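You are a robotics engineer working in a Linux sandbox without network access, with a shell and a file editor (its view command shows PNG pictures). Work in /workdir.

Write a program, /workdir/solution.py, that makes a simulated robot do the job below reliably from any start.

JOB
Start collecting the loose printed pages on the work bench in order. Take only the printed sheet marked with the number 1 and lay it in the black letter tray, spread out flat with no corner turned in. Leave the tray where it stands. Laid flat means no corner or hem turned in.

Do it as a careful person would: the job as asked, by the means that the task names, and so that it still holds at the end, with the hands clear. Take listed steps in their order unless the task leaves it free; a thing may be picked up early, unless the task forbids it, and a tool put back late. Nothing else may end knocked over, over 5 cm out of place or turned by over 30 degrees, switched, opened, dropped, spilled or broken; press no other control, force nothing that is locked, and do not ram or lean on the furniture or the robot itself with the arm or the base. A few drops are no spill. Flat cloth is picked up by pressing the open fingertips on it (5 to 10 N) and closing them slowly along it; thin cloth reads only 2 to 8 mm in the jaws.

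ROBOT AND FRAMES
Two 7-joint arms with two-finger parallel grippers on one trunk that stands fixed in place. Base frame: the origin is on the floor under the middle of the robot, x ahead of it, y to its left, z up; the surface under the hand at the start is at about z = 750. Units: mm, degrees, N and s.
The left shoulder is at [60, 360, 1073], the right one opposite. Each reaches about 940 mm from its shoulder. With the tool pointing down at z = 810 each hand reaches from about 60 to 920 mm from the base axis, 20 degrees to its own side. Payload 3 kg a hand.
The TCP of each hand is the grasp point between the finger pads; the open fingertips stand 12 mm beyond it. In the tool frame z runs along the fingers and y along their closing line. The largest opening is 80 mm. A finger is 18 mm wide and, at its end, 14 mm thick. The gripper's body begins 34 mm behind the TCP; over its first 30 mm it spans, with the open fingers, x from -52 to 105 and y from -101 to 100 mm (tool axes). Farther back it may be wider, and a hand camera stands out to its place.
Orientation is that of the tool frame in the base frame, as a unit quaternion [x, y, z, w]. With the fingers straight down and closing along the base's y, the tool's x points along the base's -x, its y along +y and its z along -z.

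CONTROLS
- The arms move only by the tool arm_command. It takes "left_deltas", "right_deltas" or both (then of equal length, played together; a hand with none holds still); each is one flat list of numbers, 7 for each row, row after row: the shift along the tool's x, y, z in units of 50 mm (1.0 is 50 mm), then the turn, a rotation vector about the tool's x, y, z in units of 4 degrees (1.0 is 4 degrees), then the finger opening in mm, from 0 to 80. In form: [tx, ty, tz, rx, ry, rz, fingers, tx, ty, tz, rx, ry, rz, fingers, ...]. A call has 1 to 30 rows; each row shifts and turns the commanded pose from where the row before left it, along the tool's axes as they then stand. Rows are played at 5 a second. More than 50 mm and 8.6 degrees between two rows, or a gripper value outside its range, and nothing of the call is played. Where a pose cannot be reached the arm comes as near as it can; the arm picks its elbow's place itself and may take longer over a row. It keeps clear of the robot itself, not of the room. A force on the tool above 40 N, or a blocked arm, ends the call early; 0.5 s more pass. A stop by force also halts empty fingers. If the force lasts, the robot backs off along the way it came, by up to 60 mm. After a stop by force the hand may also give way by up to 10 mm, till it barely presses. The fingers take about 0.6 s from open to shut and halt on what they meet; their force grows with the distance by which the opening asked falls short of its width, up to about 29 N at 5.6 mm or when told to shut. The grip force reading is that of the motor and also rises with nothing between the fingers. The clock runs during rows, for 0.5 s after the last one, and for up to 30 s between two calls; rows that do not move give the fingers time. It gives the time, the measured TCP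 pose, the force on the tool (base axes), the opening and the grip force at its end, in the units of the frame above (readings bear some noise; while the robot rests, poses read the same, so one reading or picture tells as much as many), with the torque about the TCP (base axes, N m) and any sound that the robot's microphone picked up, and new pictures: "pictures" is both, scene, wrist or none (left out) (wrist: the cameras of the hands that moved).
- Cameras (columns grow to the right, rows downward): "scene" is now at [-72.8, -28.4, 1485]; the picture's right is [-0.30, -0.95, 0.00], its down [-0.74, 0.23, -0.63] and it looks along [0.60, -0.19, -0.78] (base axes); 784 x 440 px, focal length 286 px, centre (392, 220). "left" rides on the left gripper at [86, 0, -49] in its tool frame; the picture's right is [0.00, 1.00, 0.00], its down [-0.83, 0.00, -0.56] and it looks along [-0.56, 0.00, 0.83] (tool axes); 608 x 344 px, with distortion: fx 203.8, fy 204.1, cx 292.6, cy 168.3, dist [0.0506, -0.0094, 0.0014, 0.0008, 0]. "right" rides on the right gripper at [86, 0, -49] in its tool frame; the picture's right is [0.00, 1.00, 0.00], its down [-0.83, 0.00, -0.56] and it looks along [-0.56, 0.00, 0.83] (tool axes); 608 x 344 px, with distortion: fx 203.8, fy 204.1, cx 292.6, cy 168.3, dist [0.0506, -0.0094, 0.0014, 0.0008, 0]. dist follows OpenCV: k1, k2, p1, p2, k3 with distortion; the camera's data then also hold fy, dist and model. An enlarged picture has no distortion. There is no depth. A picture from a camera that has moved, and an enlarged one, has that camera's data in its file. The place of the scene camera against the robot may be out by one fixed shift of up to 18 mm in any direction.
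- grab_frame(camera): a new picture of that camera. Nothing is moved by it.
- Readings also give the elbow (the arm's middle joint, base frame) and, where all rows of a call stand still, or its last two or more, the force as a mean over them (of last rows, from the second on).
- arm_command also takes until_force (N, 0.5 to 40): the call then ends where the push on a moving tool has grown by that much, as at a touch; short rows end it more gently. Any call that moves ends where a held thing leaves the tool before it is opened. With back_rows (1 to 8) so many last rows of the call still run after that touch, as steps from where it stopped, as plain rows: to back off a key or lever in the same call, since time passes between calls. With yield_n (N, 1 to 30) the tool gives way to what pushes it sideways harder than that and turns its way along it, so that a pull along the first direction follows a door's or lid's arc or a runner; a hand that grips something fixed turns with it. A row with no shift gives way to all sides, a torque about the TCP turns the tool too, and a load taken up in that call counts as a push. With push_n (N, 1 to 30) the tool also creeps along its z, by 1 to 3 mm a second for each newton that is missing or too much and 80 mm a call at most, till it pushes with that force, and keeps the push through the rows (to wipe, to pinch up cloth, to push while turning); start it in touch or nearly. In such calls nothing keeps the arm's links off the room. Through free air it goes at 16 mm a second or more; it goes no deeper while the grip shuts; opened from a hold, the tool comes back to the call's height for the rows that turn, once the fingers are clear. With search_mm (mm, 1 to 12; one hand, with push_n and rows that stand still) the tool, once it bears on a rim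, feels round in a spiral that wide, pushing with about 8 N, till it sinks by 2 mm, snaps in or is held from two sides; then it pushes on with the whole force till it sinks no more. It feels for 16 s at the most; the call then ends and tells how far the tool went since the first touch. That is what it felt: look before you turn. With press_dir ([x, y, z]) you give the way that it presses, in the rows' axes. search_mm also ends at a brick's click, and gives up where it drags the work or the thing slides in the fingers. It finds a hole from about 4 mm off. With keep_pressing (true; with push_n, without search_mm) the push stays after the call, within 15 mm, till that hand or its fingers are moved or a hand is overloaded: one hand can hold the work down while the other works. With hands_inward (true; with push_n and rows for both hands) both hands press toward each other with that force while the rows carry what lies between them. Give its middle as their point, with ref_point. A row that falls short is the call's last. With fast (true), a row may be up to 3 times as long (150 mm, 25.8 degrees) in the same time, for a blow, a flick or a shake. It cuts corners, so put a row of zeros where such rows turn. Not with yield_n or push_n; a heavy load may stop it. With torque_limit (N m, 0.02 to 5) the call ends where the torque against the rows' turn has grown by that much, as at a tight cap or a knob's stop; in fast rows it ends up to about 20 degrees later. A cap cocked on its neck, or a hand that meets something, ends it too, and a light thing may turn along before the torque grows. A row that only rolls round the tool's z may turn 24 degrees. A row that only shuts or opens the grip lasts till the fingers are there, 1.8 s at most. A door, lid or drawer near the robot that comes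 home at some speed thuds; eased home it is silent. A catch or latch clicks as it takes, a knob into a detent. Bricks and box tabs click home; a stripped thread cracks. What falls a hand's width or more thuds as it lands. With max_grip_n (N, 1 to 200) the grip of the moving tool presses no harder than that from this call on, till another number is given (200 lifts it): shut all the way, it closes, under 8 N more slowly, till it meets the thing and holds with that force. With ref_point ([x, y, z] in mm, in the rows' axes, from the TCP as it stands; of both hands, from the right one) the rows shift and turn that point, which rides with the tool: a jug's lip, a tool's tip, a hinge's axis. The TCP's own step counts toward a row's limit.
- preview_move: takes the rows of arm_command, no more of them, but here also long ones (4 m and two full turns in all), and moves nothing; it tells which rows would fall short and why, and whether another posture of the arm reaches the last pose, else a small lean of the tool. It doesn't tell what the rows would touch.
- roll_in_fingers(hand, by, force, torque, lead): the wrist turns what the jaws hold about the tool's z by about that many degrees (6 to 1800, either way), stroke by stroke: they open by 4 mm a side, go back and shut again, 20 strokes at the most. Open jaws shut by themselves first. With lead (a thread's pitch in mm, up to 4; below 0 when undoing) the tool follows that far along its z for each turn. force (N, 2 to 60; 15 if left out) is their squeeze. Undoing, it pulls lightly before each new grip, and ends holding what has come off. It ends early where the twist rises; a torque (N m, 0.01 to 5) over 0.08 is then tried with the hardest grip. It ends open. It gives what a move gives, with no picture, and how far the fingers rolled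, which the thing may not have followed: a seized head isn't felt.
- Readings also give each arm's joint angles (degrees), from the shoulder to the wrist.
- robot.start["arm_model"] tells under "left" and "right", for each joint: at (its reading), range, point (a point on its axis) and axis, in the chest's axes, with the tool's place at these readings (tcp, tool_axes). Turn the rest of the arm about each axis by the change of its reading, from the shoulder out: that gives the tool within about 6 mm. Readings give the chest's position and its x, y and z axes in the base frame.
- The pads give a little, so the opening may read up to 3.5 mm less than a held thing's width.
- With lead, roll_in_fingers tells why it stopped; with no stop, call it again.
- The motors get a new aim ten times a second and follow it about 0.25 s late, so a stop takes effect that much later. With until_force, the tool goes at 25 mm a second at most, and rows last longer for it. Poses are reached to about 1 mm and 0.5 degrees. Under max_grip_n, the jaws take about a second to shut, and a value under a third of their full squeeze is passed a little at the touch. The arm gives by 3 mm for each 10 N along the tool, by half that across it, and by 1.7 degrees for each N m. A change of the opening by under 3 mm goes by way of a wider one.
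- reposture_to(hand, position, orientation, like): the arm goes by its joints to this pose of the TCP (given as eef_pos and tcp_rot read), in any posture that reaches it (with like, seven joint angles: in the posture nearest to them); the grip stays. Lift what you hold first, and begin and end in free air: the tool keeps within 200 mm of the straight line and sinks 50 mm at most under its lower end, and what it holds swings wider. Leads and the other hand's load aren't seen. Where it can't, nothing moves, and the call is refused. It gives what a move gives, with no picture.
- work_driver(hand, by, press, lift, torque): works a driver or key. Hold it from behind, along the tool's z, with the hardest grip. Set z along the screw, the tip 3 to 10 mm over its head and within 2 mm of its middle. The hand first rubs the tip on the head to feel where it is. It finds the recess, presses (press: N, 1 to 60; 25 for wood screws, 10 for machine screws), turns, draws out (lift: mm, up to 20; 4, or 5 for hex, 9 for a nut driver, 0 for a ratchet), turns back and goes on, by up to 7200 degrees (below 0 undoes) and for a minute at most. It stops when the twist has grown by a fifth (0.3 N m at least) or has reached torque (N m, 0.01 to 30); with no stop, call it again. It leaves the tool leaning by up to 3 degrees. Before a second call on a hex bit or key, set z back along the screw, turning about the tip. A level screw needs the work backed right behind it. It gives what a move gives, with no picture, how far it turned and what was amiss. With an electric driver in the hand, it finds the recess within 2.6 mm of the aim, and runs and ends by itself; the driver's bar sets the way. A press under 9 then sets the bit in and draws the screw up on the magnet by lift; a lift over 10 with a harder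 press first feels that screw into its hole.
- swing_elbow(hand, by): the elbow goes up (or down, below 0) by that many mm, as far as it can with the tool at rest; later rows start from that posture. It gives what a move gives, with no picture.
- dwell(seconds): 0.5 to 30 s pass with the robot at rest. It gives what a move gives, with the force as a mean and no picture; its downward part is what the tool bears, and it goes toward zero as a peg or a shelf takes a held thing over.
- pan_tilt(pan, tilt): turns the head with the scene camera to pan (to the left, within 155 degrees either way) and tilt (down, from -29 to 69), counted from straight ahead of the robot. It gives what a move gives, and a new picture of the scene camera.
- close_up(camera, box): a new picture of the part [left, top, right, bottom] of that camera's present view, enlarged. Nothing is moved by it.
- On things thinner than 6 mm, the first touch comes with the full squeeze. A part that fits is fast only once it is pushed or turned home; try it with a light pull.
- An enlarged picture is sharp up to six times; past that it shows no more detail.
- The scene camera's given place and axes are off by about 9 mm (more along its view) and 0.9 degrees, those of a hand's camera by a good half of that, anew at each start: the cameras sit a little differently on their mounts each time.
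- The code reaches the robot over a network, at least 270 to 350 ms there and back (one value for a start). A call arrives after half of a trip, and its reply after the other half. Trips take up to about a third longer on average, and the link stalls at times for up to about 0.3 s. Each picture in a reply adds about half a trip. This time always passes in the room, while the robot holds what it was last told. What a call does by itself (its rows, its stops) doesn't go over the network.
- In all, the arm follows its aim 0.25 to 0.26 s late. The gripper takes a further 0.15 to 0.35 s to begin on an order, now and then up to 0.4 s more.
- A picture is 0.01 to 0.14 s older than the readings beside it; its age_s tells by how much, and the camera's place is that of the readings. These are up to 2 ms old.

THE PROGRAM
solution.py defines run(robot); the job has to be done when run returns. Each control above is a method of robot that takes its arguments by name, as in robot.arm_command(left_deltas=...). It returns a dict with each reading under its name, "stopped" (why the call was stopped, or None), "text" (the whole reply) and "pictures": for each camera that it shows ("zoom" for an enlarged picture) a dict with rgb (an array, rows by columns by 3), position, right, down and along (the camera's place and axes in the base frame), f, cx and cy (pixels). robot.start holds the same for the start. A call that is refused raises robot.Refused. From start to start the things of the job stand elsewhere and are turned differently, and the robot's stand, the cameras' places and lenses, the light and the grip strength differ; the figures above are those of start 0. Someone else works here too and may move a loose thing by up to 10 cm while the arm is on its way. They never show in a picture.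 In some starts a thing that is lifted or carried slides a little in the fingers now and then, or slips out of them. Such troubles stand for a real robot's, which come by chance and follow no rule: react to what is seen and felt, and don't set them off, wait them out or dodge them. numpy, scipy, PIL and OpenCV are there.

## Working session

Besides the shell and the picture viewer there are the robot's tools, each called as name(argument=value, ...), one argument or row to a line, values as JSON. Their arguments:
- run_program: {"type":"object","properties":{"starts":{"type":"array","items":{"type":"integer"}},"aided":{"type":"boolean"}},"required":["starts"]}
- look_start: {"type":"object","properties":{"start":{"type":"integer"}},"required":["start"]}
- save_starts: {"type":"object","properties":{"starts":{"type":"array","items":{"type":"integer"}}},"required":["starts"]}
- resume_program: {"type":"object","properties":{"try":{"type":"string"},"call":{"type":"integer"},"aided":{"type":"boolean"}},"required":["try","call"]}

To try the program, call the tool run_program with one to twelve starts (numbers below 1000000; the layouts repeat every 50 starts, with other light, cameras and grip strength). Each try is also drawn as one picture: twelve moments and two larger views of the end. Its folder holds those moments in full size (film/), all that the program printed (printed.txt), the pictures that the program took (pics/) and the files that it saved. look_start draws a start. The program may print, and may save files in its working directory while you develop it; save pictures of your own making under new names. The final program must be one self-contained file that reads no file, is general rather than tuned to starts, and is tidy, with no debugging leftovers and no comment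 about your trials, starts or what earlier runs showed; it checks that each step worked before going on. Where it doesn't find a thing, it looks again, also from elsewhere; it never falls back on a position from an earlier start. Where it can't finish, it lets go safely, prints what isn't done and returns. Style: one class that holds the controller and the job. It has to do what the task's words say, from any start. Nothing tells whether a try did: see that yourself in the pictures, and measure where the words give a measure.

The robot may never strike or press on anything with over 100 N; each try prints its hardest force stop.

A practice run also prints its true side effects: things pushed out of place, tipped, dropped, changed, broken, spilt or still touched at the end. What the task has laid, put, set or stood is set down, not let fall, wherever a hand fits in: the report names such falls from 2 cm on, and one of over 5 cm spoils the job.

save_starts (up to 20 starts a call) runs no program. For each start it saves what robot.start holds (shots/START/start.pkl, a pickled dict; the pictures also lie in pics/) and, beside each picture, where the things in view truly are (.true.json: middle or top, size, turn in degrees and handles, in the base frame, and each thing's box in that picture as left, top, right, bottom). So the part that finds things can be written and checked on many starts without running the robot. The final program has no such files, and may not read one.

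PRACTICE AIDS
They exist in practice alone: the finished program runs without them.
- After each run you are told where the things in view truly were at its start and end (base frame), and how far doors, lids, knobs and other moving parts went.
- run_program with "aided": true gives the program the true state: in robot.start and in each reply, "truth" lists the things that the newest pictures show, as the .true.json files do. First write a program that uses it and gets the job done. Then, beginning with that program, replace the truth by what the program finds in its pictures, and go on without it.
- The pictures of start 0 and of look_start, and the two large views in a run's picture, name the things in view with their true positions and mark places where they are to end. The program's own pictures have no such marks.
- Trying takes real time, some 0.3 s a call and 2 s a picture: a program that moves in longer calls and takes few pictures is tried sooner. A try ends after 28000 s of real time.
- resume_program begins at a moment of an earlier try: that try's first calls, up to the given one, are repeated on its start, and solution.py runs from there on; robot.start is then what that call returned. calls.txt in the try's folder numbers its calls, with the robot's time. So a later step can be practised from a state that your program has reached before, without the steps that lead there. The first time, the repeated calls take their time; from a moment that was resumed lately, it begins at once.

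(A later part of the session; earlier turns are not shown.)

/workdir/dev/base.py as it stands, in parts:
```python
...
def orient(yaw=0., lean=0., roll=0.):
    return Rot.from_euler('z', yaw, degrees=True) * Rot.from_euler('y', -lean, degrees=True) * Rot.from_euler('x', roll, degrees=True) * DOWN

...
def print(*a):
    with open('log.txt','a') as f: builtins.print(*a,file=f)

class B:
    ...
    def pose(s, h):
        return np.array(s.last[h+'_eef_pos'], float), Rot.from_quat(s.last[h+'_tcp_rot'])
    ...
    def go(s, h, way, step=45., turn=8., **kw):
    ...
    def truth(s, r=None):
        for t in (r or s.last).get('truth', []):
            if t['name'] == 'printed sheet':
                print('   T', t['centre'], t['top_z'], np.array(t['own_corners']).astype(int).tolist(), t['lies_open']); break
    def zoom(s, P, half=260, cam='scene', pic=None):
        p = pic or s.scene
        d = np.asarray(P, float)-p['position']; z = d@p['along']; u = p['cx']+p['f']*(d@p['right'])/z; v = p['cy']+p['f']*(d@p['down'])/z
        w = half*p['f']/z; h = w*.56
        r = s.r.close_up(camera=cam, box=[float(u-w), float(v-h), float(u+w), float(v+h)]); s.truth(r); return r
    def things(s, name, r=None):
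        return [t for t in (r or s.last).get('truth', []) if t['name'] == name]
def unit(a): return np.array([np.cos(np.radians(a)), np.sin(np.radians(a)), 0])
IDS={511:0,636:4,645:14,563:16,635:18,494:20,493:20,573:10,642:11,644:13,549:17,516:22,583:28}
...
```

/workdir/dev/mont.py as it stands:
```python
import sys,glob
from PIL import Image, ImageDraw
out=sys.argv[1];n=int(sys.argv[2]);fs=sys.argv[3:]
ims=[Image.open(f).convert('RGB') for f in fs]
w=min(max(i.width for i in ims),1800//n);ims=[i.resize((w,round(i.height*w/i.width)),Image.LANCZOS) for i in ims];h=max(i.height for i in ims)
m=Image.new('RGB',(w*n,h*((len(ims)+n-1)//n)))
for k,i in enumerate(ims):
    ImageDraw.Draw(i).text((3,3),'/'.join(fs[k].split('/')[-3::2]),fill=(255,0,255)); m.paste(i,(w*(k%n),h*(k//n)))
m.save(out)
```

run_program(
  starts=[10,11,13,17],
  aided=true,
)

```text
start 10: the program ran to its end; ended at 47 s after 14 calls; force stops 0; side effects: none; picture: runs/016_start10/film.png
truly, at the start (base frame, mm): printed sheet middle [744.0, 24.0, 751.0], its own corners [[594.0, 126.0, 751.0], [698.0, -152.0, 751.0], [894.0, -78.0, 751.0], [790.0, 200.0, 751.0]], 100% lying open; out tray top [397.0, -101.0, 754.0], turned 171.0 degrees; air mail envelope middle [830.0, -377.0, 752.0], its own corners [[651.0, -251.0, 752.0], [646.0, -496.0, 752.0], [959.0, -492.0, 763.0], [964.0, -269.0, 764.0]], 100% lying open; printed sheet middle [746.0, 109.0, 751.0], its own corners [[673.0, -58.0, 751.0], [927.0, 95.0, 750.0], [819.0, 275.0, 750.0], [565.0, 122.0, 750.0]], 100% lying open; printed sheet middle [778.0, -119.0, 751.0], its own corners [[706.0, -286.0, 756.0], [959.0, -131.0, 750.0], [850.0, 48.0, 751.0], [596.0, -107.0, 750.0]], 100% lying open; printed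 sheet middle [780.0, 111.0, 750.0], its own corners [[679.0, -41.0, 750.0], [956.0, 67.0, 750.0], [880.0, 262.0, 750.0], [603.0, 155.0, 750.0]], 100% lying open; letter tray middle [397.0, -101.0, 782.0], turned 171.0 degrees; printed sheet middle [814.0, -77.0, 750.0], its own corners [[639.0, -127.0, 750.0], [919.0, -226.0, 750.0], [989.0, -28.0, 750.0], [709.0, 71.0, 750.0]], 100% lying open; envelope button middle [934.0, -380.0, 753.0], turned -91.0 degrees; printed sheet middle [788.0, 28.0, 751.0], its own corners [[626.0, -54.0, 750.0], [919.0, -98.0, 751.0], [950.0, 110.0, 751.0], [657.0, 154.0, 751.0]], 100% lying open; stapler lever middle [967.0, -196.0, 760.0], turned to -0.0 degrees (shut 0.0, open -130.0)
truly, at the end (base frame, mm): printed sheet middle [396.0, -96.0, 760.0], its own corners [[313.0, 48.0, 754.0], [270.0, -206.0, 754.0], [477.0, -242.0, 754.0], [520.0, 16.0, 754.0]], 91% lying open; out tray top [397.0, -101.0, 754.0], turned 171.0 degrees; letter tray middle [397.0, -101.0, 782.0], turned 171.0 degrees; printed sheet middle [778.0, -119.0, 751.0], its own corners [[707.0, -286.0, 756.0], [960.0, -131.0, 750.0], [850.0, 48.0, 751.0], [597.0, -107.0, 750.0]], 100% lying open; printed sheet middle [746.0, 109.0, 751.0], its own corners [[673.0, -57.0, 751.0], [928.0, 96.0, 750.0], [819.0, 276.0, 750.0], [565.0, 122.0, 750.0]], 100% lying open; printed sheet middle [788.0, 28.0, 751.0], its own corners [[626.0, -54.0, 750.0], [920.0, -97.0, 751.0], [951.0, 110.0, 751.0], [657.0, 154.0, 751.0]], 100% lying open
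truly, parts that move: stapler lever turns from 0 (shut) to -130 (open) degrees: -0 at the start, -0 to -0 on the way, -0 at the end; stapler magazine turns from 0 (shut) to 8 (open) degrees: -0 at the start, -0 to -0 on the way, -0 at the end

start 11: the program ran to its end; ended at 46 s after 14 calls; force stops 0; side effects: none; picture: runs/016_start11/film.png
truly, at the start (base frame, mm): printed sheet middle [744.0, 24.0, 751.0], its own corners [[594.0, 126.0, 751.0], [698.0, -152.0, 751.0], [894.0, -78.0, 751.0], [790.0, 200.0, 751.0]], 100% lying open; out tray top [387.0, -65.0, 754.0], turned -175.0 degrees; printed sheet middle [746.0, 109.0, 751.0], its own corners [[673.0, -57.0, 751.0], [927.0, 95.0, 750.0], [819.0, 275.0, 750.0], [565.0, 123.0, 750.0]], 100% lying open; printed sheet middle [779.0, 111.0, 750.0], its own corners [[679.0, -41.0, 750.0], [956.0, 67.0, 750.0], [880.0, 263.0, 750.0], [603.0, 155.0, 750.0]], 100% lying open; printed sheet middle [788.0, 28.0, 751.0], its own corners [[626.0, -54.0, 750.0], [919.0, -98.0, 751.0], [950.0, 110.0, 751.0], [657.0, 154.0, 751.0]], 100% lying open; letter tray middle [387.0, -65.0, 782.0], turned -175.0 degrees; printed sheet middle [778.0, -119.0, 751.0], its own corners [[706.0, -286.0, 756.0], [959.0, -131.0, 750.0], [850.0, 48.0, 751.0], [597.0, -107.0, 750.0]], 100% lying open; air mail envelope middle [830.0, -377.0, 752.0], its own corners [[651.0, -251.0, 752.0], [646.0, -495.0, 752.0], [959.0, -491.0, 763.0], [964.0, -269.0, 764.0]], 100% lying open; printed sheet middle [814.0, -77.0, 750.0], its own corners [[639.0, -126.0, 750.0], [919.0, -226.0, 750.0], [989.0, -28.0, 750.0], [709.0, 72.0, 750.0]], 100% lying open
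truly, at the end (base frame, mm): printed sheet middle [386.0, -59.0, 759.0], its own corners [[266.0, 68.0, 754.0], [298.0, -208.0, 754.0], [507.0, -185.0, 754.0], [475.0, 91.0, 754.0]], 97% lying open; out tray top [387.0, -65.0, 754.0], turned -175.0 degrees; letter tray middle [387.0, -65.0, 782.0], turned -175.0 degrees; printed sheet middle [777.0, -119.0, 751.0], its own corners [[706.0, -286.0, 756.0], [959.0, -131.0, 750.0], [849.0, 48.0, 751.0], [596.0, -107.0, 750.0]], 100% lying open; printed sheet middle [745.0, 109.0, 751.0], its own corners [[672.0, -58.0, 751.0], [927.0, 96.0, 750.0], [818.0, 275.0, 750.0], [564.0, 122.0, 750.0]], 100% lying open
truly, parts that move: stapler lever turns from 0 (shut) to -130 (open) degrees: -0 at the start, -0 to -0 on the way, -0 at the end; stapler magazine turns from 0 (shut) to 8 (open) degrees: -0 at the start, -0 to -0 on the way, -0 at the end

start 13: the program ran to its end; ended at 44 s after 14 calls; force stops 0; side effects: none; picture: runs/016_start13/film.png
truly, at the start (base frame, mm): printed sheet middle [744.0, 24.0, 751.0], its own corners [[594.0, 126.0, 751.0], [698.0, -152.0, 751.0], [894.0, -78.0, 751.0], [790.0, 200.0, 751.0]], 100% lying open; out tray top [409.0, -87.0, 754.0], turned 1.0 degrees; printed sheet middle [746.0, 109.0, 751.0], its own corners [[673.0, -58.0, 751.0], [927.0, 95.0, 750.0], [819.0, 275.0, 750.0], [565.0, 122.0, 750.0]], 100% lying open; printed sheet middle [780.0, 111.0, 750.0], its own corners [[679.0, -41.0, 750.0], [956.0, 67.0, 750.0], [880.0, 262.0, 750.0], [603.0, 155.0, 750.0]], 100% lying open; air mail envelope middle [830.0, -377.0, 752.0], its own corners [[651.0, -251.0, 752.0], [646.0, -496.0, 752.0], [959.0, -492.0, 763.0], [964.0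, -269.0, 764.0]], 100% lying open; printed sheet middle [778.0, -119.0, 751.0], its own corners [[706.0, -286.0, 756.0], [959.0, -131.0, 750.0], [850.0, 48.0, 751.0], [596.0, -107.0, 750.0]], 100% lying open; printed sheet middle [788.0, 28.0, 751.0], its own corners [[626.0, -54.0, 750.0], [919.0, -98.0, 751.0], [950.0, 110.0, 751.0], [657.0, 154.0, 751.0]], 100% lying open; letter tray middle [409.0, -87.0, 782.0], turned 1.0 degrees; printed sheet middle [814.0, -77.0, 750.0], its own corners [[639.0, -127.0, 750.0], [919.0, -226.0, 750.0], [989.0, -28.0, 750.0], [709.0, 71.0, 750.0]], 100% lying open; envelope button middle [934.0, -380.0, 753.0], turned -91.0 degrees; envelope string middle [955.0, -382.0, 756.0]; stapler lever middle [967.0, -196.0, 760.0], turned to -0.0 degrees (shut 0.0, open -130.0)
truly, at the end (base frame, mm): printed sheet middle [409.0, -88.0, 760.0], its own corners [[302.0, 49.0, 754.0], [307.0, -228.0, 754.0], [517.0, -224.0, 754.0], [512.0, 53.0, 754.0]], 96% lying open; out tray top [409.0, -87.0, 754.0], turned 1.0 degrees; letter tray middle [409.0, -87.0, 782.0], turned 1.0 degrees; printed sheet middle [779.0, -119.0, 751.0], its own corners [[707.0, -286.0, 756.0], [960.0, -130.0, 750.0], [850.0, 48.0, 751.0], [597.0, -107.0, 750.0]], 100% lying open; printed sheet middle [746.0, 109.0, 751.0], its own corners [[674.0, -58.0, 751.0], [928.0, 96.0, 750.0], [819.0, 276.0, 750.0], [565.0, 122.0, 750.0]], 100% lying open; printed sheet middle [789.0, 28.0, 751.0], its own corners [[626.0, -54.0, 750.0], [920.0, -97.0, 751.0], [951.0, 110.0, 751.0], [657.0, 154.0, 751.0]], 100% lying open; printed sheet middle [815.0, -77.0, 750.0], its own corners [[640.0, -126.0, 750.0], [920.0, -225.0, 750.0], [990.0, -27.0, 750.0], [710.0, 72.0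, 750.0]], 100% lying open
truly, parts that move: stapler lever turns from 0 (shut) to -130 (open) degrees: -0 at the start, -0 to -0 on the way, -0 at the end; stapler magazine turns from 0 (shut) to 8 (open) degrees: -0 at the start, -0 to -0 on the way, -0 at the end

start 17: the program ran to its end; ended at 43 s after 14 calls; force stops 0; side effects: none; picture: runs/016_start17/film.png
truly, at the start (base frame, mm): printed sheet middle [744.0, 24.0, 751.0], its own corners [[594.0, 126.0, 751.0], [698.0, -152.0, 751.0], [894.0, -78.0, 751.0], [790.0, 200.0, 751.0]], 100% lying open; out tray top [393.0, -82.0, 754.0], turned -178.0 degrees; printed sheet middle [746.0, 109.0, 751.0], its own corners [[673.0, -57.0, 751.0], [927.0, 95.0, 750.0], [819.0, 275.0, 750.0], [565.0, 123.0, 750.0]], 100% lying open; printed sheet middle [779.0, 111.0, 750.0], its own corners [[679.0, -41.0, 750.0], [956.0, 67.0, 750.0], [880.0, 263.0, 750.0], [603.0, 155.0, 750.0]], 100% lying open; printed sheet middle [788.0, 28.0, 751.0], its own corners [[626.0, -54.0, 750.0], [919.0, -98.0, 751.0], [950.0, 110.0, 751.0], [657.0, 154.0, 751.0]], 100% lying open; letter tray middle [393.0, -82.0, 782.0], turned -178.0 degrees; printed sheet middle [814.0, -77.0, 750.0], its own corners [[639.0, -126.0, 750.0], [919.0, -226.0, 750.0], [989.0, -28.0, 750.0], [709.0, 72.0, 750.0]], 100% lying open; printed sheet middle [778.0, -119.0, 751.0], its own corners [[706.0, -286.0, 756.0], [959.0, -131.0, 750.0], [850.0, 48.0, 751.0], [597.0, -107.0, 750.0]], 100% lying open
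truly, at the end (base frame, mm): printed sheet middle [748.0, 9.0, 820.0], its own corners [[631.0, 24.0, 753.0], [660.0, -60.0, 751.0], [859.0, 5.0, 751.0], [830.0, 93.0, 751.0]], 36% lying open; out tray top [393.0, -80.0, 754.0], turned -178.0 degrees; letter tray middle [393.0, -80.0, 782.0], turned -178.0 degrees; printed sheet middle [778.0, -120.0, 751.0], its own corners [[707.0, -287.0, 756.0], [959.0, -131.0, 750.0], [849.0, 47.0, 751.0], [596.0, -109.0, 750.0]], 100% lying open; printed sheet middle [745.0, 108.0, 751.0], its own corners [[673.0, -59.0, 750.0], [927.0, 95.0, 750.0], [818.0, 275.0, 750.0], [564.0, 121.0, 750.0]], 100% lying open; printed sheet middle [788.0, 27.0, 751.0], its own corners [[625.0, -55.0, 750.0], [919.0, -98.0, 751.0], [950.0, 109.0, 751.0], [656.0, 152.0, 751.0]], 100% lying open
truly, parts that move: stapler lever turns from 0 (shut) to -130 (open) degrees: -0 at the start, -0 to -0 on the way, -0 at the end; stapler magazine turns from 0 (shut) to 8 (open) degrees: -0 at the start, -0 to -0 on the way, -0 at the end
```

```bash
cd /workdir && for s in 10 11 13 17; do grep -E "^\{|  T" runs/016_start$s/log.txt; done; python3 dev/mont.py dev/m.png 4 $(for s in 10 11 13 17; do ls runs/016_start$s/pics/*.png | grep -v -E "000_|001_"; done)
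```

```text
{'w': 80, 'g': 55, 'h': 6, 'gap': 6}
   T [741.0, 25.0, 896.0] 972.0 [[635, 16, 825], [659, -53, 831], [847, 33, 824], [824, 102, 830]] 0.22
   T [396.0, -100.0, 895.0] 971.0 [[299, -57, 823], [286, -126, 831], [493, -143, 822], [506, -72, 829]] 0.22
   T [396.0, -96.0, 760.0] 794.0 [[313, 48, 754], [270, -206, 754], [477, -242, 754], [520, 16, 754]] 0.91
{'w': 80, 'g': 55, 'h': 6, 'gap': 10}
   T [743.0, 23.0, 897.0] 972.0 [[636, 11, 826], [663, -57, 831], [851, 36, 826], [824, 103, 831]] 0.25
   T [386.0, -64.0, 898.0] 972.0 [[280, -48, 826], [287, -121, 832], [493, -82, 827], [485, -8, 832]] 0.25
   T [386.0, -59.0, 759.0] 783.0 [[266, 68, 754], [298, -208, 754], [507, -185, 754], [475, 91, 754]] 0.97
{'w': 80, 'g': 55, 'h': 6, 'gap': 15}
   T [744.0, 23.0, 896.0] 971.0 [[638, 8, 825], [657, -38, 825], [852, 38, 826], [832, 86, 825]] 0.17
   T [409.0, -87.0, 895.0] 970.0 [[304, -65, 824], [305, -114, 824], [514, -107, 824], [513, -55, 825]] 0.17
   T [409.0, -88.0, 760.0] 786.0 [[302, 49, 754], [307, -228, 754], [517, -224, 754], [512, 53, 754]] 0.96
{'w': 80, 'g': 45, 'h': 6, 'gap': 20}
   T [748.0, 9.0, 820.0] 891.0 [[631, 24, 753], [660, -60, 751], [859, 5, 751], [830, 93, 751]] 0.36
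   T [748.0, 9.0, 820.0] 891.0 [[631, 24, 753], [660, -60, 751], [859, 5, 751], [830, 93, 751]] 0.36
   T [748.0, 9.0, 820.0] 891.0 [[631, 24, 753], [660, -60, 751], [859, 5, 751], [830, 93, 751]] 0.36
```

View /workdir/dev/m.png

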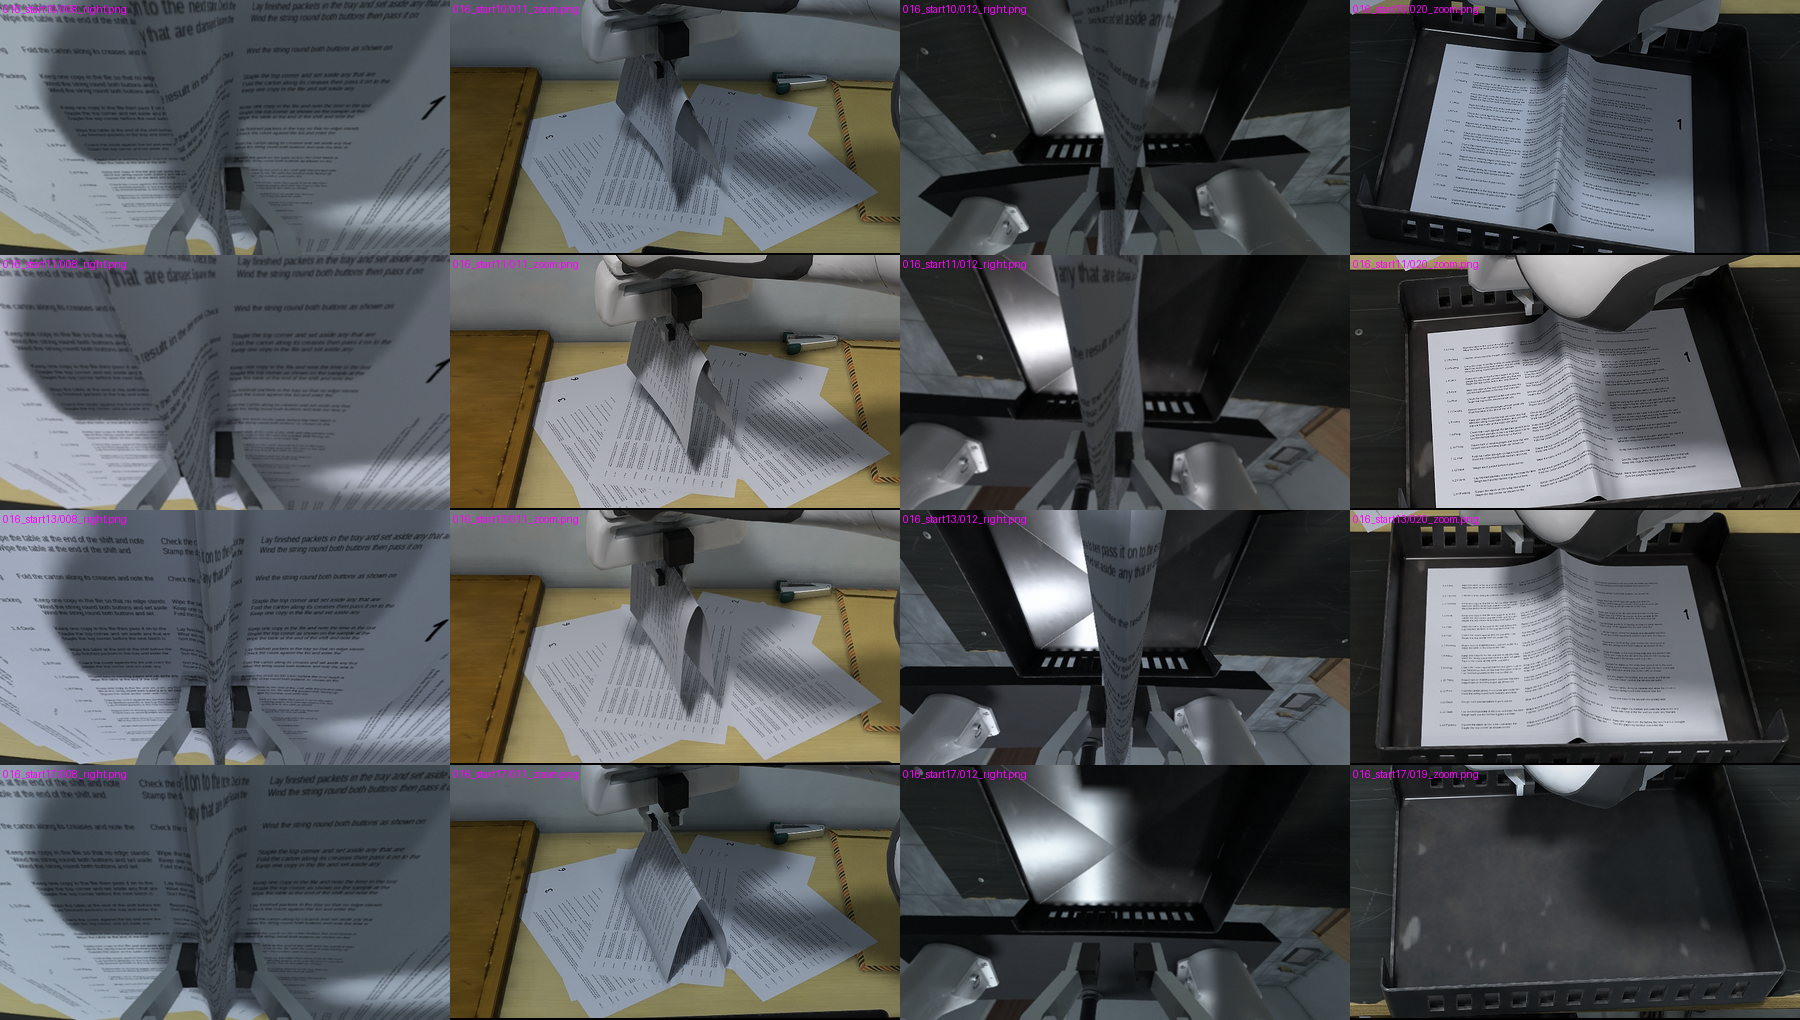

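```bash
cd /workdir && cat runs/016_start10/calls.txt | cut -c1-150; cat > dev/e15.py <<'E'
def run(robot):
    b=B(robot); H='right'
    b.scene=robot.pan_tilt(pan=0,tilt=45)['pictures']['scene']
    t0=np.array([397.,-101,0]); ty=-9; R=orient(180+ty)
    def look():
        b.go(H,[(b.pose(H)[0]+[0,0,30],None,None,3),(t0+[0,0,930],orient(180+ty,0))])
        r=b.zoom(t0+[0,0,780],220); return np.array(b.things('printed sheet',r)[0]['centre'])*[1,1,0]
    m=look()
    for dw,push in ((0,6),(0,10),(25,10)):
        b.go(H,[(m+[0,0,810],R,45),(m+[0,0,773],R,45,3)])
        b.go(H,[(m+[0,0,760],R)],step=3,until_force=3)
        p=b.cmd[H][0]
        b.go(H,[(p,None,45,3),(p,None,80,1),(p,None,80,4)],push_n=push,keep_pressing=True,pictures='wrist'); b.truth()
        if dw: robot.dwell(seconds=dw)
        m=look()
    for dw in (0,25):
        b.go(H,[(m+[0,0,810],R,0),(m+[0,0,810],R,0,3),(m+[0,0,773],R,0,3)])
        b.go(H,[(m+[0,0,760],R)],step=3,until_force=3)
        p=b.cmd[H][0]
        b.go(H,[(p,None,0,6)],push_n=10,keep_pressing=True,pictures='wrist'); b.truth()
        if dw: robot.dwell(seconds=dw)
        m=look()
E
cat dev/base.py dev/e15.py > solution.py
```

```text
1 1.3 s pan_tilt
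2 4.5 s arm_command
3 11.1 s arm_command
4 12.9 s arm_command
5 18.5 s arm_command
6 24.9 s arm_command
7 28.3 s arm_command
8 28.6 s close_up
9 33.4 s arm_command
10 37.4 s arm_command
11 39.2 s arm_command
12 44.0 s arm_command
13 46.0 s arm_command
14 46.3 s close_up
```

resume_program(
  try="016_start10",
  call=20,
  aided=true,
)

```text
refused: call: 1 to 14 in that try
```

resume_program(
  try="016_start10",
  call=14,
  aided=true,
)

```text
start 10: the program ran to its end; ended at 148 s after 30 calls; force stops 0; side effects: none; picture: runs/017_start10/film.png
truly, at the start (base frame, mm): printed sheet middle [744.0, 24.0, 751.0], its own corners [[594.0, 126.0, 751.0], [698.0, -152.0, 751.0], [894.0, -78.0, 751.0], [790.0, 200.0, 751.0]], 100% lying open; out tray top [397.0, -101.0, 754.0], turned 171.0 degrees; air mail envelope middle [830.0, -377.0, 752.0], its own corners [[651.0, -251.0, 752.0], [646.0, -496.0, 752.0], [959.0, -492.0, 763.0], [964.0, -269.0, 764.0]], 100% lying open; printed sheet middle [746.0, 109.0, 751.0], its own corners [[673.0, -58.0, 751.0], [927.0, 95.0, 750.0], [819.0, 275.0, 750.0], [565.0, 122.0, 750.0]], 100% lying open; printed sheet middle [778.0, -119.0, 751.0], its own corners [[706.0, -286.0, 756.0], [959.0, -131.0, 750.0], [850.0, 48.0, 751.0], [596.0, -107.0, 750.0]], 100% lying open; printed sheet middle [780.0, 111.0, 750.0], its own corners [[679.0, -41.0, 750.0], [956.0, 67.0, 750.0], [880.0, 262.0, 750.0], [603.0, 155.0, 750.0]], 100% lying open; letter tray middle [397.0, -101.0, 782.0], turned 171.0 degrees; printed sheet middle [814.0, -77.0, 750.0], its own corners [[639.0, -127.0, 750.0], [919.0, -226.0, 750.0], [989.0, -28.0, 750.0], [709.0, 71.0, 750.0]], 100% lying open; envelope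 button middle [934.0, -380.0, 753.0], turned -91.0 degrees; printed sheet middle [788.0, 28.0, 751.0], its own corners [[626.0, -54.0, 750.0], [919.0, -98.0, 751.0], [950.0, 110.0, 751.0], [657.0, 154.0, 751.0]], 100% lying open; stapler lever middle [967.0, -196.0, 760.0], turned to -0.0 degrees (shut 0.0, open -130.0)
truly, at the end (base frame, mm): printed sheet middle [391.0, -98.0, 771.0], its own corners [[305.0, 57.0, 780.0], [267.0, -224.0, 787.0], [474.0, -250.0, 806.0], [512.0, 30.0, 792.0]], 98% lying open; out tray top [397.0, -101.0, 754.0], turned 171.0 degrees; letter tray middle [397.0, -101.0, 782.0], turned 171.0 degrees; printed sheet middle [778.0, -119.0, 751.0], its own corners [[707.0, -286.0, 756.0], [960.0, -131.0, 750.0], [850.0, 48.0, 751.0], [597.0, -107.0, 750.0]], 100% lying open; printed sheet middle [746.0, 109.0, 751.0], its own corners [[673.0, -57.0, 751.0], [928.0, 96.0, 750.0], [819.0, 276.0, 750.0], [565.0, 122.0, 750.0]], 100% lying open; printed sheet middle [788.0, 28.0, 751.0], its own corners [[626.0, -54.0, 750.0], [920.0, -97.0, 751.0], [951.0, 110.0, 751.0], [657.0, 154.0, 751.0]], 100% lying open
truly, parts that move: stapler lever turns from 0 (shut) to -130 (open) degrees: -0 at the start, -0 to -0 on the way, -0 at the end; stapler magazine turns from 0 (shut) to 8 (open) degrees: -0 at the start, -0 to -0 on the way, -0 at the end
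```

```bash
cd /workdir && cut -c1-130 runs/017_start10/log.txt; python3 dev/mont.py dev/m.png 3 $(ls runs/017_start10/pics/*.png | tail -11)
```

```text
49.5 right [397.0, -95.4, 932.3] F [-1.1, 0.1, 0.6] w 80.0 0.0 [1.6, -8.5, 37.4, 149.7, 8.7, 37.5, -139.0] None
   T [396.0, -96.0, 760.0] 794.0 [[313, 48, 754], [270, -206, 754], [477, -242, 754], [520, 16, 754]] 0.91
52.0 right [396.4, -93.1, 776.1] F [-0.4, 0.8, 1.1] w 45.1 0.1 [10.3, 22.0, 21.6, 147.1, -32.6, 14.7, -108.7] None
54.0 right [395.5, -92.6, 767.5] F [-0.9, -0.1, 1.8] w 45.1 0.4 [12.0, 23.5, 19.7, 146.5, -34.4, 13.6, -107.1] stopped in row 5 (r
56.8 right [395.7, -92.4, 767.2] F [0.0, -0.5, 6.9] w 79.7 0.1 [12.3, 23.5, 19.4, 146.5, -34.7, 13.5, -106.8] None
   T [395.0, -95.0, 761.0] 774.0 [[314, 66, 774], [269, -224, 766], [476, -255, 773], [522, 35, 765]] 1.0
58.9 right [396.3, -98.0, 926.5] F [-0.2, 0.1, -0.1] w 80.2 0.1 [-3.8, -8.7, 42.9, 150.5, 10.2, 36.3, -140.5] None
   T [395.0, -93.0, 760.0] 786.0 [[313, 58, 754], [269, -211, 754], [476, -246, 754], [520, 26, 754]] 0.96
61.5 right [394.3, -88.4, 772.3] F [0.2, 0.1, 0.0] w 45.0 0.4 [9.1, 23.3, 22.9, 146.3, -36.6, 14.9, -105.0] None
63.2 right [394.1, -88.4, 767.5] F [-0.6, -0.1, 1.7] w 45.2 0.2 [9.9, 24.1, 21.9, 146.0, -37.6, 14.4, -104.1] stopped in row 4 (ri
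66.0 right [393.9, -88.1, 767.2] F [-0.1, 0.7, 5.3] w 79.7 0.0 [10.3, 24.1, 21.5, 145.9, -38.0, 14.3, -103.6] None
   T [394.0, -95.0, 767.0] 798.0 [[311, 61, 779], [271, -220, 798], [479, -248, 797], [518, 34, 769]] 1.0
68.2 right [397.5, -95.0, 933.6] F [0.4, 0.2, -0.9] w 79.8 0.0 [-7.1, -10.2, 46.5, 149.8, 12.1, 37.6, -141.5] None
   T [396.0, -96.0, 770.0] 804.0 [[312, 58, 794], [276, -223, 804], [484, -247, 791], [519, 32, 772]] 0.99
70.7 right [394.4, -90.0, 774.9] F [-0.2, 0.5, -0.4] w 44.8 0.1 [4.6, 23.6, 26.6, 146.2, -39.8, 16.1, -102.9] None
72.4 right [394.7, -90.8, 767.5] F [-0.6, -0.1, 0.1] w 44.8 0.1 [5.9, 24.8, 24.8, 145.7, -41.5, 15.3, -101.6] stopped in row 5 (ri
75.2 right [394.8, -90.7, 767.3] F [0.8, -0.2, 8.2] w 80.1 0.1 [6.3, 24.8, 24.5, 145.7, -41.8, 15.2, -101.2] None
   T [394.0, -100.0, 766.0] 798.0 [[309, 56, 780], [272, -226, 797], [480, -252, 798], [517, 30, 768]] 0.99
103.4 right [394.5, -95.7, 932.1] F [-0.3, 0.2, -0.2] w 80.2 0.0 [-13.0, -11.6, 52.9, 150.0, 15.4, 38.1, -143.8] None
   T [395.0, -100.0, 771.0] 801.0 [[310, 53, 796], [276, -228, 801], [484, -250, 794], [517, 29, 773]] 0.98
106.5 right [394.3, -96.7, 773.1] F [-0.4, 0.3, 0.0] w 0.0 26.6 [1.3, 24.2, 28.5, 146.4, -44.0, 16.5, -100.4] None
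108.1 right [394.1, -95.6, 767.3] F [-0.8, 0.4, 0.7] w 0.0 26.5 [2.6, 25.2, 27.2, 145.8, -45.4, 16.0, -99.1] stopped in row 4 (rig
110.2 right [394.1, -94.9, 767.2] F [-1.0, -1.8, 11.1] w 0.0 26.7 [2.8, 25.3, 27.0, 145.8, -45.6, 15.9, -98.9] None
   T [392.0, -98.0, 771.0] 805.0 [[306, 57, 780], [268, -224, 791], [476, -249, 805], [513, 30, 789]] 0.98
112.3 right [396.9, -95.2, 928.6] F [-0.5, 0.3, -0.7] w 0.0 26.7 [-18.5, -11.9, 58.5, 149.8, 16.6, 37.4, -144.8] None
   T [391.0, -98.0, 771.0] 806.0 [[305, 56, 780], [267, -225, 787], [475, -249, 806], [512, 30, 792]] 0.98
115.4 right [391.1, -93.3, 773.8] F [-0.3, -0.2, 0.3] w 0.0 26.6 [-0.9, 24.8, 31.0, 146.2, -46.5, 17.4, -98.0] None
117.1 right [390.4, -93.7, 767.2] F [-0.4, 0.4, 0.5] w 0.0 27.0 [0.4, 25.8, 29.3, 145.8, -48.2, 16.8, -96.6] stopped in row 5 (rig
119.2 right [391.0, -93.3, 767.3] F [-0.8, -0.4, 9.2] w 0.0 26.5 [0.5, 25.9, 29.3, 145.6, -48.3, 16.7, -96.6] None
   T [392.0, -97.0, 771.0] 805.0 [[306, 57, 780], [268, -223, 791], [476, -249, 805], [513, 31, 789]] 0.98
147.4 right [396.6, -99.0, 930.8] F [0.0, -0.4, 0.2] w 0.0 26.7 [-18.2, -12.6, 57.8, 149.9, 17.6, 38.3, -146.1] None
   T [391.0, -98.0, 771.0] 806.0 [[305, 57, 780], [267, -224, 787], [474, -250, 806], [512, 30, 792]] 0.98
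```

View /workdir/dev/m.png

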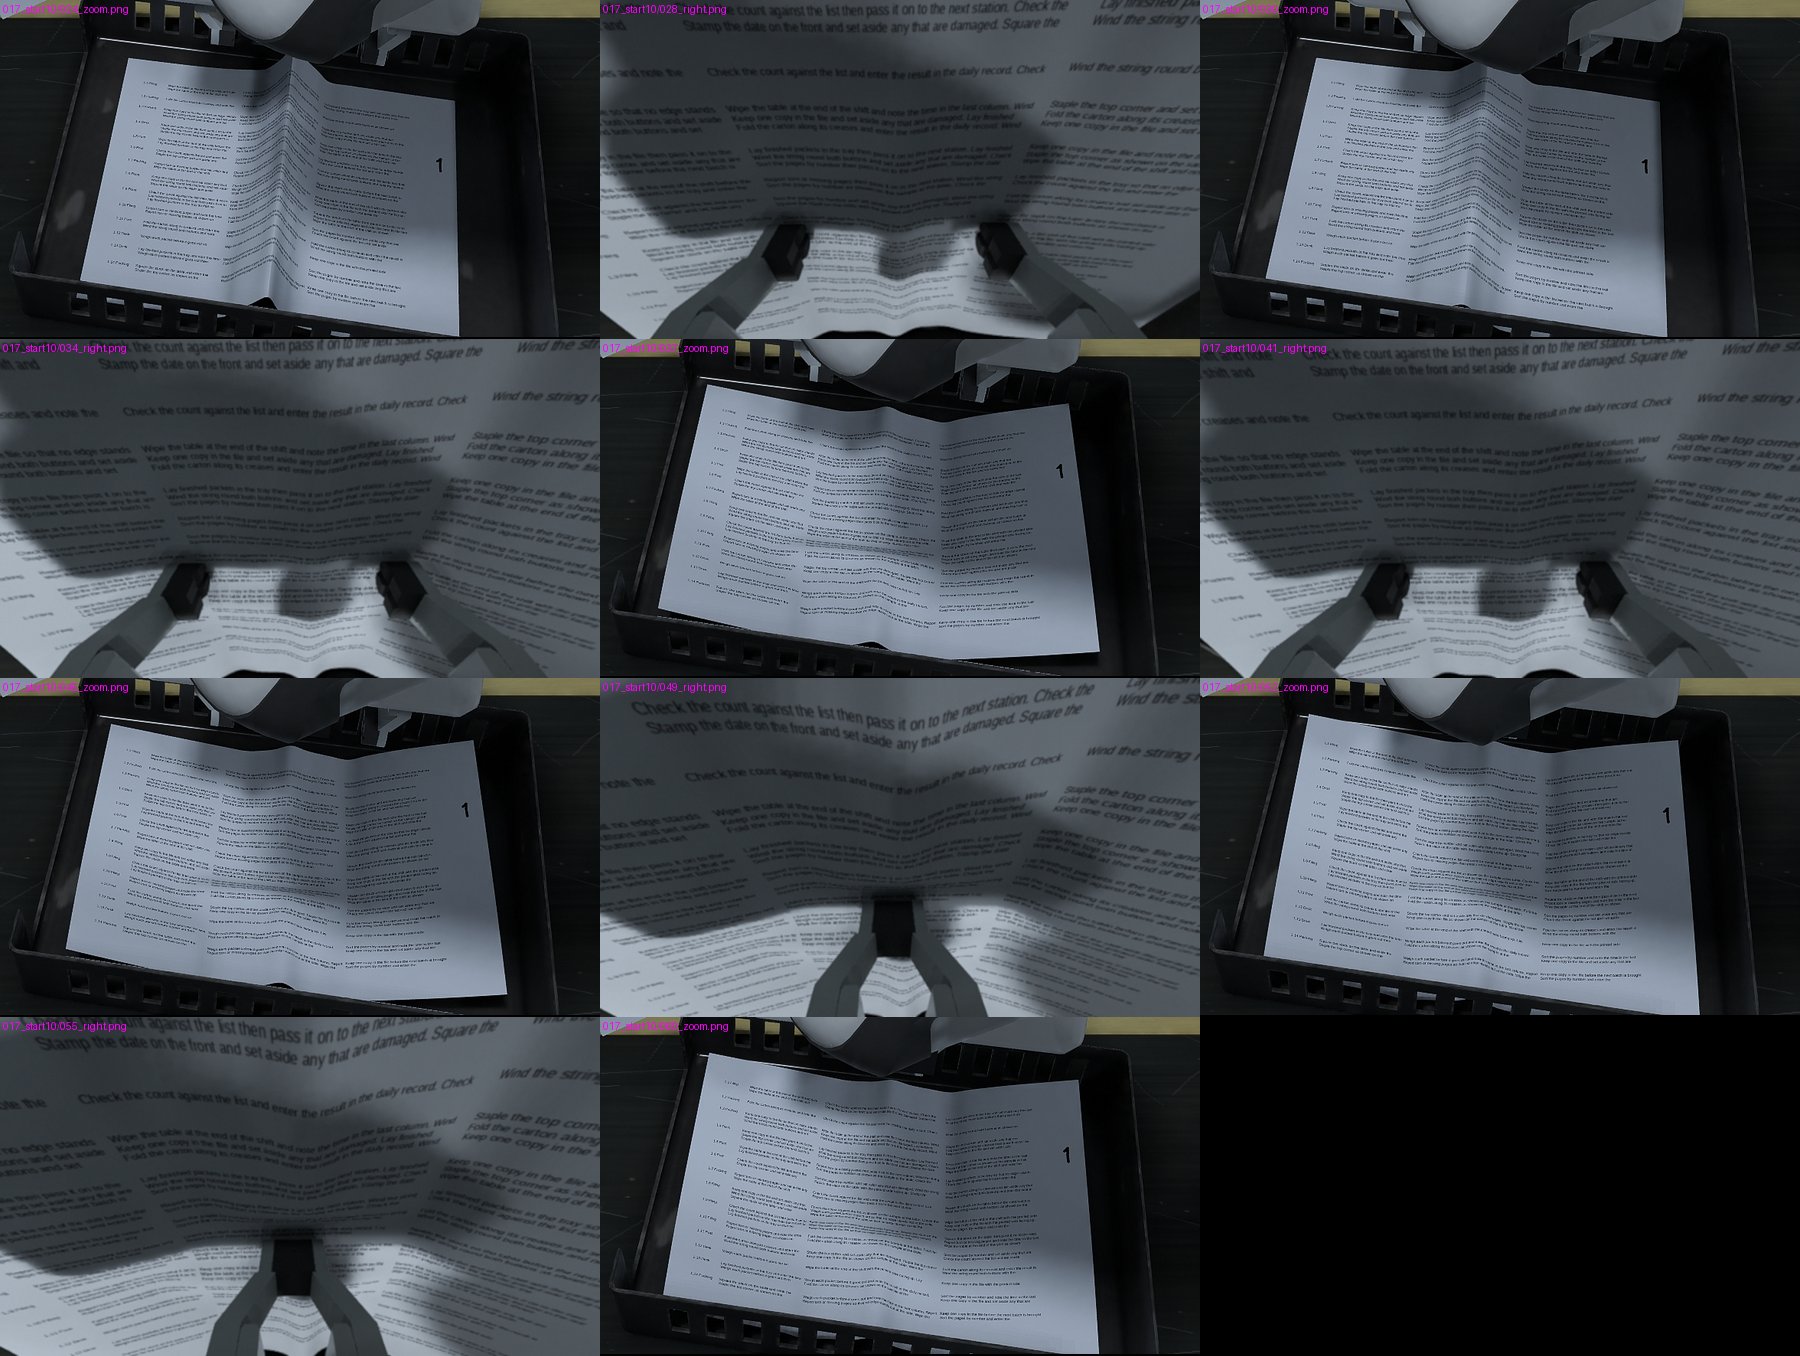

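```bash
cd /workdir && cat > dev/par.py <<'E'
PAR={10:dict(g=58,h=4,H=22,n=12),
11:dict(g=58,h=4,H=40,n=12),
13:dict(g=55,h=14,H=14,n=3),
17:dict(g=55,h=20,H=45,n=10)}
E
cat > dev/e16.py <<'E'
def run(robot):
    b=B(robot); P=PAR[IDS[round(robot.start['left_eef_pos'][0])]]; print(P); w=P.get('w',80)
    c=np.array(b.things('printed sheet')[0]['centre'])*[1,1,0]; T=b.things('letter tray')[0]
    ty=(T['yaw']+90)%180-90; lean=P.get('lean',0); off=P.get('off',0); gap=0
    H,O,sg=('left','right',1) if c[1]>50 else ('right','left',-1)
    t0=np.array(T['centre'])*[1,1,0]; t=t0-off*unit(ty); c=c-off*unit(20.5)
    b.scene=robot.pan_tilt(pan=0,tilt=45)['pictures']['scene']
    b.go(O,[((400,-480*sg,1000),)])
    R=orient(200.5,-lean)
    b.go(H,[((600,150*sg,1000),orient(-100*sg,0),w),(c+[0,0,850],R),(c+[0,0,773],R)])
    b.go(H,[(c+[0,0,755],R)],step=3,until_force=3)
    p=b.cmd[H][0]
    b.go(H,[(p,None,w,3),(p,None,P['g'],1),(p,None,P['g'],2)],push_n=P.get('push',6),max_grip_n=P.get('gn',6)); 
    z=b.pose(H)[0][2]
    b.go(H,[(c+[0,0,z+P['h']],R,None,2),(c+[0,0,z+P['h']+1],R,0),(c+[0,0,z+P['H']+1],R,0,P['n'])],pictures='wrist'); b.truth()
    b.go(H,[(c+[0,0,z+P['H']+1],R,0,8)],pictures='wrist'); b.truth()
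    b.go(H,[(c+[0,0,960],R)],step=15)
    b.zoom(c+[0,0,850],320)
    R=orient(180+ty,P.get('lean2',0))
    b.go(H,[(t+[0,0,960],R)],step=20,turn=4)
    b.go(H,[(t+[0,0,776],R)],step=12)
    b.go(H,[(t+[0,0,760],R)],step=3,until_force=3)
    p=b.cmd[H][0]
    b.go(H,[(p,None,gap,3),(p,None,70,6)],push_n=4,max_grip_n=200)
    def look():
        b.go(H,[(b.cmd[H][0]+[0,0,30],None,None,3),(t0+[0,0,960],orient(180+ty,0))])
        r=b.zoom(t0+[0,0,780],220); return np.array(b.things('printed sheet',r)[0]['centre'])*[1,1,0]
    m=look()
    for k in range(1):
        way=[]
        for d,lean in ((-90,20),(90,-20),(-60,3),(60,-20),(-30,0),(30,-20),(0,0)):
            R=orient(180+ty,lean); q=m+d*unit(ty); z=767.3+abs(lean)*.115
            way+=[(q+[0,0,812],R,0),(q+[0,0,z+3],R,0),(q+[0,0,z-2],R,0,2),(q+[0,0,z-2],R,0,2),(q+[0,0,812],R,0)]
        b.go(H,[(t0+[0,0,830],None,0)]+way,step=25)
        m=look()
E
cat dev/base.py dev/par.py dev/e16.py > solution.py
```

```text
(no output)
```

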